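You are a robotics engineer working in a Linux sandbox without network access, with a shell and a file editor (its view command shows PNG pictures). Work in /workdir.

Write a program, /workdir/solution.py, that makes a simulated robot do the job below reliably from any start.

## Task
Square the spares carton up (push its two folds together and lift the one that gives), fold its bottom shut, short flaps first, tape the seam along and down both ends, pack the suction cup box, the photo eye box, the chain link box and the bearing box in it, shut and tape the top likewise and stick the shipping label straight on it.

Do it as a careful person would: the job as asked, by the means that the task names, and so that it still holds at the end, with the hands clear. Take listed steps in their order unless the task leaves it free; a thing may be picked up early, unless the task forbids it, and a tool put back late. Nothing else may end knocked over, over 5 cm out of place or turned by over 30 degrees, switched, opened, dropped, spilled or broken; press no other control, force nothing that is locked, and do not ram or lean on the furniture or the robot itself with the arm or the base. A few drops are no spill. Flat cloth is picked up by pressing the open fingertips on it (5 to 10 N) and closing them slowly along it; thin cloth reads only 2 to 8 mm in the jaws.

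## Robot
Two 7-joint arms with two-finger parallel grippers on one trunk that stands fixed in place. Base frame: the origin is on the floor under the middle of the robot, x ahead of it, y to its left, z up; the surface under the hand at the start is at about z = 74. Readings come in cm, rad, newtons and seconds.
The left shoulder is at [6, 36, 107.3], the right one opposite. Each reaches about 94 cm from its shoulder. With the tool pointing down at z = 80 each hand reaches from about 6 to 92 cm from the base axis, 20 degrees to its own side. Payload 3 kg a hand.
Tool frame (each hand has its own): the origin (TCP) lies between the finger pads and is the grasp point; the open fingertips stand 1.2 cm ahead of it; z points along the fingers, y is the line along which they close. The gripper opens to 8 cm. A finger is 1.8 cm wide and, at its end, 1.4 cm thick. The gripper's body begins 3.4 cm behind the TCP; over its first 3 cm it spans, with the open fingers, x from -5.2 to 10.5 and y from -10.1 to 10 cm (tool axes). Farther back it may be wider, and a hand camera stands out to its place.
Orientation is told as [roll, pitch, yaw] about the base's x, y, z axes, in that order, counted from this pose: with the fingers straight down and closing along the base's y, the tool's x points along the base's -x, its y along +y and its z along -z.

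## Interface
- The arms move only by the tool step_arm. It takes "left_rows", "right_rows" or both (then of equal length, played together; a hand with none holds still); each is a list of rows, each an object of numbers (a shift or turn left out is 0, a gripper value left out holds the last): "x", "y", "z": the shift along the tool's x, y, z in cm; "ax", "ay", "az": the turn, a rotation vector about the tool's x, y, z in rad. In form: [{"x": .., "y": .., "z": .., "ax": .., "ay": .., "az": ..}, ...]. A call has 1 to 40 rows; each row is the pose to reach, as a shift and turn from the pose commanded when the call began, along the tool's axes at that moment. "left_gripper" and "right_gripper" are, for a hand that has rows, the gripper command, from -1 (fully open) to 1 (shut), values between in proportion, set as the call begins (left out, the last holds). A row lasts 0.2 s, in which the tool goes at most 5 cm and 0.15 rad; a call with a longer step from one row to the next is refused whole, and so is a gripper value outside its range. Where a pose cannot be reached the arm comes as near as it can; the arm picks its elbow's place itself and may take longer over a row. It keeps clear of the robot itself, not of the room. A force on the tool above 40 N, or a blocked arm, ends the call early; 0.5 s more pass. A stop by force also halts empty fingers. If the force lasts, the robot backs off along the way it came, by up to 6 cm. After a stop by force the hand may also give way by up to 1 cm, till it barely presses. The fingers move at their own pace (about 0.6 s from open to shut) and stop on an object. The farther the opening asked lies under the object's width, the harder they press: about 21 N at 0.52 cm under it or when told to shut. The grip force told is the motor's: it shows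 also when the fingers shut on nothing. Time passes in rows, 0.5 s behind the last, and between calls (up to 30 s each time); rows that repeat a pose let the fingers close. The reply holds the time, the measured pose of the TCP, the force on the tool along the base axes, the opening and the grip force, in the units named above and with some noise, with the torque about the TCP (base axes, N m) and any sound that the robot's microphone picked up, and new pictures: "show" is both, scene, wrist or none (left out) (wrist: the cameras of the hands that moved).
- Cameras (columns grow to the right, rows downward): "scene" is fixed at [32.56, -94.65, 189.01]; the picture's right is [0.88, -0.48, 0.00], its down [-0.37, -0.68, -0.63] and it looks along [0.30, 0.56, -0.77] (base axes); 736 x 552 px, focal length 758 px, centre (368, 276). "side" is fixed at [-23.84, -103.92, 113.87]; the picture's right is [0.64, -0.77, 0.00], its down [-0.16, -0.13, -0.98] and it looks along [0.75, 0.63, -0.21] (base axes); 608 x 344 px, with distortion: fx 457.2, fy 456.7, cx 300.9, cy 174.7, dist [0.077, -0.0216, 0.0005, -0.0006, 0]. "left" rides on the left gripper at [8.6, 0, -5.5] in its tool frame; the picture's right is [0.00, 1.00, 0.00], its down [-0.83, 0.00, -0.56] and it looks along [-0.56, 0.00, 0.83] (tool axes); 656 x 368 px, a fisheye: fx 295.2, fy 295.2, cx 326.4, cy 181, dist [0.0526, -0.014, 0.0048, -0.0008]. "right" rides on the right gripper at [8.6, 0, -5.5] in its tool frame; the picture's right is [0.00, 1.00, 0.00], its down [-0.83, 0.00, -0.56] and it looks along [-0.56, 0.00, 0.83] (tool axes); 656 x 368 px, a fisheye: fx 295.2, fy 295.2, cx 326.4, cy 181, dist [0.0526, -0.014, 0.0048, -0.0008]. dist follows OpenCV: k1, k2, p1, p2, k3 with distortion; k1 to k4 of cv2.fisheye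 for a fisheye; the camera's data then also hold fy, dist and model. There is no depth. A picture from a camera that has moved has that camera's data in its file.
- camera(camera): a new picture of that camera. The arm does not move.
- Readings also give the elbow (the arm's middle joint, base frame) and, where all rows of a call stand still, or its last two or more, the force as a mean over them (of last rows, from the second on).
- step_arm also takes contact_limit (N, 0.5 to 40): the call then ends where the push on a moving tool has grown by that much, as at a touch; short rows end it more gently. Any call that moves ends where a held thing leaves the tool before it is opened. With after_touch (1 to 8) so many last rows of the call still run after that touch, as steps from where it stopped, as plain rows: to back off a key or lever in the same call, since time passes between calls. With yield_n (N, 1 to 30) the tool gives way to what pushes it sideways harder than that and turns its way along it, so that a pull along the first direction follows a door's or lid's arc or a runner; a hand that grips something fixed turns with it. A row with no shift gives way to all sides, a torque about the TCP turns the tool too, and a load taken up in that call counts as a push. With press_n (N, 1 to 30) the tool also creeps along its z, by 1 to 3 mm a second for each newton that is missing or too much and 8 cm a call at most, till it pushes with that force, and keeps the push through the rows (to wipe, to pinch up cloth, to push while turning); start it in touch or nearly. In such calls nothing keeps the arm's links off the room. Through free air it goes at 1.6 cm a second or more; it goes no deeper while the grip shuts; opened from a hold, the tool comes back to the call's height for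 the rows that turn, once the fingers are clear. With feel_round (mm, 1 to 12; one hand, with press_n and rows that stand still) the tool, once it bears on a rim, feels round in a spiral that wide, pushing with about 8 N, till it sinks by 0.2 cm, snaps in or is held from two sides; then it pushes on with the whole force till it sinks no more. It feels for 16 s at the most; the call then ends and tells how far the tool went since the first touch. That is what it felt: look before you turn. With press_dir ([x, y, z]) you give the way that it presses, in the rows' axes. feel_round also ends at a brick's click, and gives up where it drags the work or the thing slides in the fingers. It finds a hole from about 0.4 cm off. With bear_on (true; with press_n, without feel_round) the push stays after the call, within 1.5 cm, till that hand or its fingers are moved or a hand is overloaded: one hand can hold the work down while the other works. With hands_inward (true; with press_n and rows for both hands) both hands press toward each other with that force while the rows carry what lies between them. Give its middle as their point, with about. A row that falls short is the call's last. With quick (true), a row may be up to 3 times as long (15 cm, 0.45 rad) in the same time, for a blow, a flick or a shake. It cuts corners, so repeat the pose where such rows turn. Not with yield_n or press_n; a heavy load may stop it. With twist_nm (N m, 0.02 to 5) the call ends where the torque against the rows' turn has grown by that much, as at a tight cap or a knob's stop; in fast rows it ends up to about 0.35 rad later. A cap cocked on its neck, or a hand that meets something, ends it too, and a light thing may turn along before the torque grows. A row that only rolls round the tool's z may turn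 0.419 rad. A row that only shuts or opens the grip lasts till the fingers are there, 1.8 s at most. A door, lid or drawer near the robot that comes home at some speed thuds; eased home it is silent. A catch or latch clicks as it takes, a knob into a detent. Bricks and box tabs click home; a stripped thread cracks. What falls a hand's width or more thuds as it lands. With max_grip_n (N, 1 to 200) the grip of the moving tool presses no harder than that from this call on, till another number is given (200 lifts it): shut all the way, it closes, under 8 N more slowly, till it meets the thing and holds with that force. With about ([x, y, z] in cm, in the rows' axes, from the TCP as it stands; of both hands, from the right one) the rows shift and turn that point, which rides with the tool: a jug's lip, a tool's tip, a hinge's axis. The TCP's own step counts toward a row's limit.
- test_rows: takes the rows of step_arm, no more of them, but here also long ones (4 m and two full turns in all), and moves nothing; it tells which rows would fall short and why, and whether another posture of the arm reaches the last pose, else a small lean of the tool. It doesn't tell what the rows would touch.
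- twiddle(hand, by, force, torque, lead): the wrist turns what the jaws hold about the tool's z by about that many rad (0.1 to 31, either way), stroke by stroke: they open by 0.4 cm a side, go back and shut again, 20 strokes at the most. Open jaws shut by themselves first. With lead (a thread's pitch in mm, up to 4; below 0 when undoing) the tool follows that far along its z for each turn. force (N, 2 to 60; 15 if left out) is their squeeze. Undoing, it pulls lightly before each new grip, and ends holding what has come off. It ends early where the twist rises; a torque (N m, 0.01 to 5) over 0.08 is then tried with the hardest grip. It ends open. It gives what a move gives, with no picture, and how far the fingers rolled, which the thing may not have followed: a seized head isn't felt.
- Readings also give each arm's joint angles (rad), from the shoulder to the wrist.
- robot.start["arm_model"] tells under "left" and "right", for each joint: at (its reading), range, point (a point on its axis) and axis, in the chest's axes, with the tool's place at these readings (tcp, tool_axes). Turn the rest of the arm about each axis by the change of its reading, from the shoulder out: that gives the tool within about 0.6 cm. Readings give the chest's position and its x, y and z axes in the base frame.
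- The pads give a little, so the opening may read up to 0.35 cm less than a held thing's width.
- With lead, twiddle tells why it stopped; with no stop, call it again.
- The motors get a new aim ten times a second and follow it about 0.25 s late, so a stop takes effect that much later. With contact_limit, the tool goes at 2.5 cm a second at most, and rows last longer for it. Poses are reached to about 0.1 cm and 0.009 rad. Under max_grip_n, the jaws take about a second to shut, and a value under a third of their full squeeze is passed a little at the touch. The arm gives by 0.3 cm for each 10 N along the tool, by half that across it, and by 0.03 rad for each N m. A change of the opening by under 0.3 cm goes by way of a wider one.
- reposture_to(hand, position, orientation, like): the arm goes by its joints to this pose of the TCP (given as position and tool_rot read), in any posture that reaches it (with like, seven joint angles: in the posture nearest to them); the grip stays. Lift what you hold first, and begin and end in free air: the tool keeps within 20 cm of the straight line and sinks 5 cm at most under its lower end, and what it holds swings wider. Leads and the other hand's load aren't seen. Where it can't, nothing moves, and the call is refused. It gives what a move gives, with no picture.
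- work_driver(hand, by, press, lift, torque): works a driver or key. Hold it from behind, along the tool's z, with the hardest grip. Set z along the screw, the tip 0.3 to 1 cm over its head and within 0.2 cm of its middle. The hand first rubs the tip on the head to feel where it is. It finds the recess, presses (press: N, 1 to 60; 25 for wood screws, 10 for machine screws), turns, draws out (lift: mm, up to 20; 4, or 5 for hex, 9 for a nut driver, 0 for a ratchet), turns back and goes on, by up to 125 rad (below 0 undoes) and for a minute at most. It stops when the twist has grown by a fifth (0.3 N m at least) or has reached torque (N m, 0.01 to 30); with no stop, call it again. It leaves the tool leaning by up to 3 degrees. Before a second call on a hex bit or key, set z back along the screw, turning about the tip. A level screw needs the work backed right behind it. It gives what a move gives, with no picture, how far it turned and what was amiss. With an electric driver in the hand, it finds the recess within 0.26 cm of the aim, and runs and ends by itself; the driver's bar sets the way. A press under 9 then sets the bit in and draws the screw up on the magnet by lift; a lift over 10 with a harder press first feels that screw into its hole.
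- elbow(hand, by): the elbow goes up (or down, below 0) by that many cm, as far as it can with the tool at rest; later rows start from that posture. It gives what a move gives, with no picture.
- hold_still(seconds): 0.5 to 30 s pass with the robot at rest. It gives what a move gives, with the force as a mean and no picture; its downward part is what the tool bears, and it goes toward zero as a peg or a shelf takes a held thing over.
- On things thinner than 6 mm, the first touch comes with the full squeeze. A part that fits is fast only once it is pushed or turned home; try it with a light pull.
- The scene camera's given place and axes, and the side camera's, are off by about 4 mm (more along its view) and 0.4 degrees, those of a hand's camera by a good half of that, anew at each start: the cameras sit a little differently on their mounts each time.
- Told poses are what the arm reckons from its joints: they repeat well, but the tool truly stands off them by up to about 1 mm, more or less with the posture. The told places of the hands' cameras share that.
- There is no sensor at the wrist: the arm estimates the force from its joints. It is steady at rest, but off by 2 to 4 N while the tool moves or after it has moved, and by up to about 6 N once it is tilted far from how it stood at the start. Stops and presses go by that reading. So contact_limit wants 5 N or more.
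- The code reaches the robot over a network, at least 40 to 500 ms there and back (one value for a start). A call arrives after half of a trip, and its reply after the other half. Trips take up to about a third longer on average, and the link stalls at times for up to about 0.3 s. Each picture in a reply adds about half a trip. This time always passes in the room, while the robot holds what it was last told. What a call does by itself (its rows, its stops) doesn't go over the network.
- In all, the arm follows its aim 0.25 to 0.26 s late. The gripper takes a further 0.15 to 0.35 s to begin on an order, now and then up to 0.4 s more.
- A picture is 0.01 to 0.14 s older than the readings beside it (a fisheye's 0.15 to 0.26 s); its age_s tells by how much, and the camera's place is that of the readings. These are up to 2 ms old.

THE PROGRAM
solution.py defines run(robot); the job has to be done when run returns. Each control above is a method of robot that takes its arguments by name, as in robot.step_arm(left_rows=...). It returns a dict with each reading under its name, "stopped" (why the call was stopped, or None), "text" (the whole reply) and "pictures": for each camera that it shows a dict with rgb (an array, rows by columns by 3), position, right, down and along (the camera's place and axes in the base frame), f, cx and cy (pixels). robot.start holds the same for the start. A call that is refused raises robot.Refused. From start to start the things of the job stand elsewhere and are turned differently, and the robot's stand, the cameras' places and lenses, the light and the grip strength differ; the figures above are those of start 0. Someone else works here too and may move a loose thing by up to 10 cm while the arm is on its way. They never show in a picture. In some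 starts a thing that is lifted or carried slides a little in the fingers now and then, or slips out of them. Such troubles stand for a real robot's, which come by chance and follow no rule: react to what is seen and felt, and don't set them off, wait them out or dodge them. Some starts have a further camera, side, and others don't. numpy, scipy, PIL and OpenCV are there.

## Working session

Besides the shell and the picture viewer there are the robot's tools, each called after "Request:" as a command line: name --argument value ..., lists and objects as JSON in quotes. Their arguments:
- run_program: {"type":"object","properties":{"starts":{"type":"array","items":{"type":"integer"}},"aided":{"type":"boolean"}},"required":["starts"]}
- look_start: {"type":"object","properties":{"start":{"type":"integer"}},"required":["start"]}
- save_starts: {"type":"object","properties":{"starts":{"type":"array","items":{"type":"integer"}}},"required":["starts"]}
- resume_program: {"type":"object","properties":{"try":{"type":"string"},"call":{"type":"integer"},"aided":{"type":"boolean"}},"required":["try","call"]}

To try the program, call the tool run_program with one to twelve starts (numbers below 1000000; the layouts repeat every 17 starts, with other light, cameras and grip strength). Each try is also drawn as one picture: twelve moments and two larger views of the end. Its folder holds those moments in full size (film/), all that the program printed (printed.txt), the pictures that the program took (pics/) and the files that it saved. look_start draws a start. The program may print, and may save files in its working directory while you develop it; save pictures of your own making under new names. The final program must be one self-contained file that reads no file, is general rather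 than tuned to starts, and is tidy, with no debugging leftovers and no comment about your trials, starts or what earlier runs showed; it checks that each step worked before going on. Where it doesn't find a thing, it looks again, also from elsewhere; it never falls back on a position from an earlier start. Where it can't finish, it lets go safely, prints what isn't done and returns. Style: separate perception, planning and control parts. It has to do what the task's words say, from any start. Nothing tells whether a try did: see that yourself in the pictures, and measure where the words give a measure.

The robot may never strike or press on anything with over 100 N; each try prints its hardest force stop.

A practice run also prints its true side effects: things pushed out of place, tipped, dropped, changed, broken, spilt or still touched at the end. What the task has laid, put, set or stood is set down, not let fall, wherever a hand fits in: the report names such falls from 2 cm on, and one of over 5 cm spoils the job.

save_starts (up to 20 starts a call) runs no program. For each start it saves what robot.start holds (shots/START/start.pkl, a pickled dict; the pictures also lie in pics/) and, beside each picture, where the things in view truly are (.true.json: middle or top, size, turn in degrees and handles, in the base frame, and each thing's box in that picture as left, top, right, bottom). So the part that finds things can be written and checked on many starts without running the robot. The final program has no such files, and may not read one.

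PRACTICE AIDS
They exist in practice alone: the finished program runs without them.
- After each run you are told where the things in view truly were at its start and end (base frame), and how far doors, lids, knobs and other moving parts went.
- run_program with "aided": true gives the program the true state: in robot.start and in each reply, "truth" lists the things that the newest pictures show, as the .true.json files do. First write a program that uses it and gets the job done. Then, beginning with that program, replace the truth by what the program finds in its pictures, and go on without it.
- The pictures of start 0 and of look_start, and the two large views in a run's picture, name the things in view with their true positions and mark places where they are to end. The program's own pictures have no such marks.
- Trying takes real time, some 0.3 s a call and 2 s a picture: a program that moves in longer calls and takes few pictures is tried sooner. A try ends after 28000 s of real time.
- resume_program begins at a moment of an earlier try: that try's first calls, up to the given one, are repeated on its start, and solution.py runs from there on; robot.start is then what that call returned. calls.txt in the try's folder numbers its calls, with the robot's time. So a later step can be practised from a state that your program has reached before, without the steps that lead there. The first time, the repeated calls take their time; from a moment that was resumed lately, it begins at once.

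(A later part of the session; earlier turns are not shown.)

View /workdir/pics/m.png

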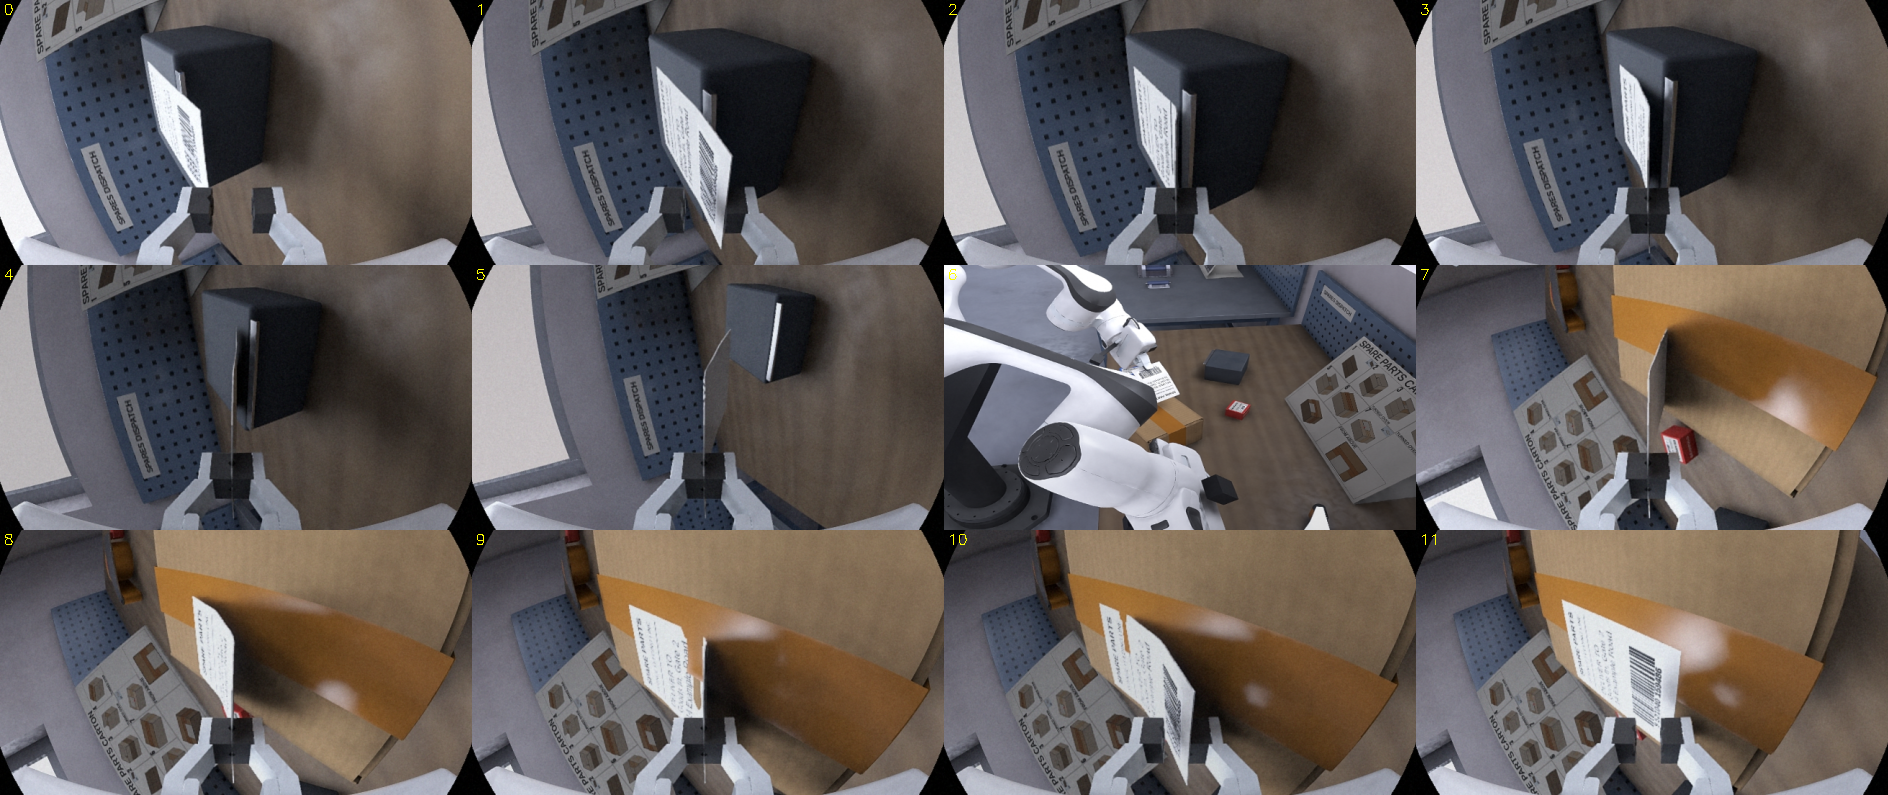

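```bash
cd /workdir && ls src dev && wc -l src/*.py
```

```text
dev:
aid.py
base.py
coll.py
dry.py
dry.sh
dryall.sh
e.py
e029.py
e035.py
e037.py
e038.py
e043.py
e044.py
end3.py
exp1.py
exp2.py
fake.py
fold.py
gun.py
ik.py
kin.py
last.sh
layouts.py
log.py
logs.py
mk.sh
mkx.py
mont.py
o17.py
p_carton.py
p_rest.py
p_survey.py
plan17.py
s_tape.py
s_tape2.py
s_tape3.py
s_tape4.py
s_tape5.py
sub.py
survey.py
t1.py
t2.py
t3.py
t4.py
t5.py
t6.py
truth.py
two.sh
x.py

src:
0_head.py
1_geometry.py
2_things.py
3_arm.py
4_camera.py
5a_fitting.py
5b_finding.py
6_routines.py
7_places.py
8_control.py
9_job.py
mk.sh
    27 src/0_head.py
   153 src/1_geometry.py
   262 src/2_things.py
   128 src/3_arm.py
   102 src/4_camera.py
   109 src/5a_fitting.py
   167 src/5b_finding.py
   419 src/6_routines.py
   380 src/7_places.py
   130 src/8_control.py
   369 src/9_job.py
  2246 total
```

```bash
cd /workdir && cat src/0_head.py src/1_geometry.py src/2_things.py
```

```text
"""Erects, packs, tapes and labels the spares carton.

Parts: geometry, models of the things, model of the arms, perception, planning,
control, and the job itself. Lengths are in cm, forces in N, joint angles in rad
and all other angles in degrees.
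"""
import itertools
from contextlib import suppress
from copy import copy
from dataclasses import dataclass, field, replace
from functools import cache, cached_property, lru_cache, partial
from typing import NamedTuple

import cv2
import numpy as np
from scipy.ndimage import map_coordinates
from scipy.optimize import least_squares
from scipy.sparse.csgraph import dijkstra
from scipy.spatial import cKDTree
from scipy.spatial.transform import Rotation

LEFT, RIGHT = HANDS = ("left", "right")
OTHER = {LEFT: RIGHT, RIGHT: LEFT}


class Trouble(Exception):
    """A step did not come out as it should."""


# ==================================================================== geometry

UP = np.array([0.0, 0.0, 1.0])


def sin(angle):
    return np.sin(np.radians(angle))


def cos(angle):
    return np.cos(np.radians(angle))


def rx(angle):
    c, s = cos(angle), sin(angle)
    return np.array([[1, 0, 0], [0, c, -s], [0, s, c]])


def ry(angle):
    c, s = cos(angle), sin(angle)
    return np.array([[c, 0, s], [0, 1, 0], [-s, 0, c]])


def rz(angle):
    c, s = cos(angle), sin(angle)
    return np.array([[c, -s, 0], [s, c, 0], [0, 0, 1]])


def norm(vectors):
    return np.linalg.norm(vectors, axis=-1)


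def unit(vectors):
    return vectors / (norm(vectors)[..., None] + 1e-12)


def mix(start, end, share):
    return start + (end - start) * share


def wrapped(angle, period=360):
    return (angle + period / 2) % period - period / 2


def shares(count):
    """Equal shares of a way, without its start."""
    count = max(1, int(np.ceil(count)))
    return np.arange(1, count + 1) / count


class Pose(NamedTuple):
    p: np.ndarray
    R: np.ndarray

    def __matmul__(self, other):
        return Pose(self.p + self.R @ other.p, self.R @ other.R)

    def inverse(self):
        return Pose(-self.p @ self.R, self.R.T)

    def to_base(self, points):
        return self.p + np.asarray(points) @ self.R.T

    def to_local(self, points):
        return (np.asarray(points) - self.p) @ self.R

    def moved(self, x=0.0, y=0.0, yaw=0.0):
        """Shifted along the base's axes and turned about its own upright."""
        return Pose(self.p + (x, y, 0), rz(yaw) @ self.R)

    def raised(self, height):
        return Pose(self.p + height * UP, self.R)

    def toward(self, other, share):
        turn = Rotation.from_matrix(self.R.T @ other.R).as_rotvec()
        return Pose(mix(self.p, other.p, share), self.R @ Rotation.from_rotvec(turn * share).as_matrix())

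    def distance(self, other):
        return norm(other.p - self.p)

    def angle(self, other):
        return np.degrees(np.arccos(np.clip((np.sum(self.R * other.R) - 1) / 2, -1, 1)))

    @property
    def yaw(self):
        return np.degrees(np.arctan2(-self.R[0, 1], self.R[1, 1]))


def at(x=0.0, y=0.0, z=0.0, axes=None):
    return Pose(np.array([x, y, z], float), np.eye(3) if axes is None else axes)


class Block(NamedTuple):
    """A cuboid: the pose of its middle and its half sizes."""
    pose: Pose
    half: tuple

    def distances(self, points):
        """Distance of each point from the surface, below zero inside."""
        beyond = np.abs(self.pose.to_local(points)) - self.half
        return norm(np.maximum(beyond, 0)) + np.minimum(beyond.max(-1), 0)

    def crossed(self, eye, points):
        """Whether the lines from the eye to the points pass through the inside."""
        start, inner = self.pose.to_local(eye), np.subtract(self.half, 0.015)
        rays = self.pose.to_local(points) - start + 1e-9
        lows, highs = (-inner - start) / rays, (inner - start) / rays
        return np.minimum(lows, highs).max(-1).clip(min=0) < np.maximum(lows, highs).min(-1).clip(max=1)

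    def edges(self):
        return self.pose.to_base(cuboid_edges(tuple(self.half)))

    def balls(self, spacing=2.5):
        """The surface as a cloud of balls (x, y, z, radius) without size."""
        axes = [np.linspace(-1, 1, 2 + int(2 * half / spacing)) for half in self.half]
        grid = np.array(list(itertools.product(*axes)))
        points = self.pose.to_base(grid[np.abs(grid).max(1) == 1] * self.half)
        return np.c_[points, np.zeros(len(points))]


def pieces_of(line):
    """A line through some points as its pieces, each a start and an end."""
    return np.stack([line[:-1], line[1:]], 1)


@cache
def cuboid_edges(half):
    corners = {tuple(corner * (np.array(half) > 0.1)) for corner in np.array(list(itertools.product((-1, 1), repeat=3))) * half}
    pairs = [pair for pair in np.array(list(itertools.combinations(sorted(corners), 2))) if (pair[0] != pair[1]).sum() == 1]
    return np.vstack([pieces_of(np.linspace(start, end, 1 + round(norm(end - start) / 1.1))) for start, end in pairs])


def circle(middle, radius):
    angles = np.linspace(0, 360, max(13, round(7 * radius)))
    return pieces_of(middle + radius * np.c_[cos(angles), sin(angles), 0 * angles])


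def ball_row(start, end, radius, count):
    return np.c_[np.linspace(start, end, count), np.full(count, radius)]


def balls_of(blocks):
    return np.vstack([block.balls() for block in blocks])


def placed(balls, pose):
    return np.c_[pose.to_base(balls[:, :3]), balls[:, 3]]


def clearance(balls, blocks):
    return min(((block.distances(balls[:, :3]) - balls[:, 3]).min() for block in blocks), default=np.inf)


# ======================================================== models of the things

BENCH_Z = 74.0

BOARD = 0.17                # half the thickness of the board
HALF_LENGTH, HALF_WIDTH = 11.0, 7.5
FLAP, HALF_TAPE = 7.5, 2.4
LONG_CREASE, SHORT_CREASE = 5.07, 4.65
LID = LONG_CREASE + BOARD   # shut top or bottom, from the carton's middle
FLOOR = BOARD - LONG_CREASE
END = HALF_LENGTH + 2 * BOARD
BACK_FLAP, LEFT_FLAP, FRONT_FLAP, RIGHT_FLAP = range(4)
OPEN, SHUT = (0.0,) * 4, (90.0,) * 4


class Paint(NamedTuple):
    """Ranges of hue, of saturation and of brightness as a share of a picture's usual one."""
    hue: tuple = (-180, 360)
    saturation: tuple = (-1, 2)
    brightness: tuple = (0.1, 99)


BLUE, YELLOW = Paint((200, 250), (0.3, 2)), Paint((36, 62), (0.52, 2))
GREEN, RED = Paint((85, 175), (0.2, 2)), Paint((-18, 14), (0.33, 2))
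TAPE, CARD = Paint((20, 38), (0.57, 2)), Paint((20, 48), (0.2, 0.56), (1.2, 99))
WHITE, BLACK = Paint(saturation=(-1, 0.13), brightness=(1.3, 99)), Paint(saturation=(-1, 0.3), brightness=(-1, 1.15))


@dataclass(frozen=True)
class Thing:
    pose: Pose

    def moved(self, x=0.0, y=0.0, yaw=0.0, up=0.0):
        return replace(self, pose=self.pose.moved(x, y, yaw).raised(up))

    def slid(self, pivot, x=0.0, y=0.0, turn=0.0):
        """Shifted along a pivot's x and y and turned about its z."""
        return replace(self, pose=pivot @ at(x, y, 0, rz(turn)) @ pivot.inverse() @ self.pose)

    def blocks(self):
        """The room that it takes."""
        raise NotImplementedError

    def solids(self):
        """What cannot be seen through."""
        return self.blocks()

    def outline(self):
        """Pieces of the edges that show in a picture."""
        return np.vstack([block.edges() for block in self.blocks()])

    def paintwork(self):
        """Points of the surface, by their paint."""
        return {}


@dataclass(frozen=True)
class Carton(Thing):
    """Its x runs across the seam, y along it and z toward the flaps that are worked on."""
    skew: float = 90.0      # angle between the walls
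    flaps: tuple = OPEN
    under: float = 0.0      # angle of the four flaps at the other end

    @staticmethod
    def lying(x, y, yaw, skew=2.0):
        return Carton(at(x, y, BENCH_Z + 2 * BOARD + HALF_WIDTH * sin(skew), rz(yaw) @ ry(-90)), skew)

    @staticmethod
    def on_flaps(x, y, yaw, **state):
        return Carton(at(x, y, BENCH_Z + LONG_CREASE + FLAP, rz(yaw)), **state)

    @staticmethod
    def on_bottom(x, y, yaw, **state):
        return Carton(at(x, y, BENCH_Z + LID, rz(yaw)), under=90.0, **state)

    @property
    def lies(self):
        return self.pose.R[2, 2] < 0.5

    def with_flap(self, which, angle):
        return replace(self, flaps=tuple(angle if i == which else old for i, old in enumerate(self.flaps)))

    def with_skew(self, skew):
        skew = np.clip(skew, 2, 150)
        return replace(self, skew=skew).moved(up=self.lies * HALF_WIDTH * (sin(skew) - sin(self.skew)))

    def toward(self, other, share):
        return replace(self, pose=self.pose.toward(other.pose, share), skew=mix(self.skew, other.skew, share))

    def wall(self, which):
        """Middle of a wall, x outward."""
        if which in (BACK_FLAP, FRONT_FLAP):
            local = at(BOARD + HALF_WIDTH * sin(self.skew), -HALF_WIDTH * cos(self.skew))
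        else:
            local = at(0, HALF_LENGTH, 0, rz(self.skew)) @ at(BOARD)
        return self.pose @ at(axes=rz(180 * (which // 2))) @ local

    def flap(self, which, angle=None):
        """Middle of a flap's crease, x out of its outer face and z toward its edge."""
        angle = self.flaps[which] if angle is None else angle
        return self.wall(which) @ at(0, 0, SHORT_CREASE if which % 2 else LONG_CREASE, ry(-angle))

    def blocks(self):
        blocks = []
        for which, angle in enumerate(self.flaps):
            wall = self.wall(which)
            half, crease = (HALF_WIDTH, SHORT_CREASE) if which % 2 else (HALF_LENGTH, LONG_CREASE)
            blocks.append(Block(wall, (BOARD, half, crease)))
            for end, fold in ((1, angle), (-1, self.under)):
                flap = wall @ at(0, 0, end * crease, ry(-end * fold)) @ at(0, 0, end * FLAP / 2)
                blocks.append(Block(flap, (BOARD, half - 0.1, FLAP / 2)))
        return blocks

    def tape_lines(self, aside):
        """Points beside the middle of the tape: on the right end, along the seam and on the left end."""
        lines = (((-END, LID - 3.6), (-END, LID - 1), 4), ((-10.4, LID), (10.4, LID), 20), ((END, LID - 1), (END, LID - 3.6), 4))
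        return [self.pose.to_base(np.linspace((aside, *start), (aside, *end), count)) for start, end, count in lines]

    def outline(self):
        """Flaps stay shut only under tape."""
        tape = [pieces_of(line) for aside in (-HALF_TAPE, HALF_TAPE) if self.flaps == SHUT for line in self.tape_lines(aside)]
        return np.vstack([super().outline(), *tape])


@dataclass(frozen=True)
class Box(Thing):
    size: tuple
    paint: Paint

    def blocks(self):
        return [Block(self.pose, np.array(self.size) / 2)]

    def frame(self, inset):
        length, width, height = np.array(self.size) / 2
        return Block(self.pose @ at(z=height), (length - inset, width - inset, 0)).edges()

    def outline(self):
        """The largest face bears a pale panel."""
        return np.vstack([super().outline()] + [self.frame(0.45)] * (self.size[2] == min(self.size)))

    def paintwork(self):
        sides = [self.frame(0).mean(1) - share * self.size[2] * self.pose.R[:, 2] for share in (0.2, 0.8)]
        return {self.paint: np.vstack([self.frame(0.2).mean(1), *sides])}

    def turned_like(self, other):
        """The same box, told by those of its axes that are nearest to another's."""
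        quarters = int(round((other.pose.yaw - self.pose.yaw) / 90))
        length, width, height = self.size
        return replace(self.moved(yaw=90 * quarters), size=(width, length, height) if quarters % 2 else self.size)


class Spare(NamedTuple):
    name: str
    size: tuple
    paint: Paint


SPARES = SUCTION_CUPS, PHOTO_EYE, CHAIN_LINKS, BEARINGS = (
    Spare("suction cup box", (8.5, 4.8, 3.6), BLUE),
    Spare("photo eye box", (9.0, 4.4, 3.0), YELLOW),
    Spare("chain link box", (7.0, 4.5, 2.6), GREEN),
    Spare("bearing box", (5.2, 5.0, 3.4), RED),
)


@dataclass(frozen=True)
class Gun(Thing):
    """Its x runs from the handle to the head and z along the roll's axis."""
    HEIGHT, GRIP_WIDTH = 2.9, 2.3
    HANDLE = Block(at(-8.8, -1.75), (6.45, 1.0, 1.4))
    ROLL, ROLL_RADIUS, HUB_RADIUS = np.array([3.6, 0.87, 0.0]), 5.4, 3.75
    ROLLER, ROLLER_RADIUS = np.array([14.15, -5.05, 0.0]), 1.2
    STRAND = np.linspace((8.6, -2.0, 0), (13.0, -5.7, 0), 6)

    def parts(self, *parts):
        return [Block(self.pose @ part.pose, part.half) for part in (self.HANDLE, *parts)]

    def blocks(self):
        return self.parts(Block(at(*self.ROLL), (5.0, 5.0, 2.7)), Block(at(11.5, -3.7), (3.8, 2.5, 2.7)))

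    def solids(self):
        return self.parts(Block(at(*self.ROLLER), (0.85, 0.85, HALF_TAPE)),
                          *(Block(at(*self.ROLL, rz(turn)), (4.85, 2.0, HALF_TAPE)) for turn in range(0, 180, 45)))

    def outline(self):
        tape = np.vstack([circle(self.ROLL, self.ROLL_RADIUS), circle(self.ROLLER, self.ROLLER_RADIUS), pieces_of(self.STRAND)])
        side = HALF_TAPE * UP
        return self.pose.to_base(np.vstack([tape + side, tape - side, circle(self.ROLL + side, self.HUB_RADIUS), self.HANDLE.edges()]))

    def paintwork(self):
        def rings(*rings):
            return np.vstack([circle(self.ROLL + height * UP, radius)[:, 0] for radius, height in rings])

        red = np.vstack([self.HANDLE.balls(1.1)[::3, :3], rings((2.8, HALF_TAPE))])
        tape = rings((4.5, HALF_TAPE), (self.ROLL_RADIUS, 1.0), (self.ROLL_RADIUS, -1.0))
        return {RED: self.pose.to_base(red), TAPE: self.pose.to_base(tape)}


@dataclass(frozen=True)
class Label(Thing):
    """Its x runs from the end that stands out of the feeder to the other."""
    HALF = (5.7, 3.8, 0.02)

    def blocks(self):
        return [Block(self.pose, self.HALF)]

    def paintwork(self):
        return {WHITE: Block(self.pose @ at(z=0.03), (5.2, 3.3, 0)).edges().mean(1)}


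@dataclass(frozen=True)
class Feeder(Thing):
    """Told by the pose of the label that it offers."""
    HEIGHT = 7.5

    def blocks(self):
        return [Block(self.pose @ at(3.0, 0, -3.85), (5.4, 5.9, 3.65)), *Label(self.pose).blocks()]

    def paintwork(self):
        beside = np.vstack([np.linspace((-1.5, y, 0), (7.5, y, 0), 10) for y in (-4.9, 4.9)])
        return {**Label(self.pose).paintwork(), BLACK: self.pose.to_base(beside)}


class Bench(NamedTuple):
    front: float
    left: float

    def block(self):
        return Block(at(self.front + 50, self.left - 100, BENCH_Z - 5), (50, 100, 5))

    def grid(self, height):
        x, y = np.mgrid[self.front:self.front + 50:0.5, self.left - 140:self.left:0.5]
        return np.dstack([x, y, np.full(x.shape, BENCH_Z + height)])


@dataclass
class World:
    """Where the things were seen last."""
    bench: Bench
    carton: Carton = None
    gun: Gun = None
    feeder: Feeder = None
    boxes: dict = field(default_factory=dict)       # on the bench, by Spare
    packed: dict = field(default_factory=dict)      # in the carton's frame, by Spare

    def things(self, without=()):
        things = [self.carton, self.gun, self.feeder, *self.boxes.values()]
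        return [thing for thing in things if not any(thing is other for other in (None, *without))]

    def blocks(self, without=()):
        return [block for thing in self.things(without) for block in thing.blocks()]

    def solids(self, without=()):
        return [block for thing in self.things(without) for block in thing.solids()]

    def outline(self):
        return np.vstack([thing.outline() for thing in self.things()])

    def obstacles(self, without=()):
        return [self.bench.block()] + self.blocks(without)
```

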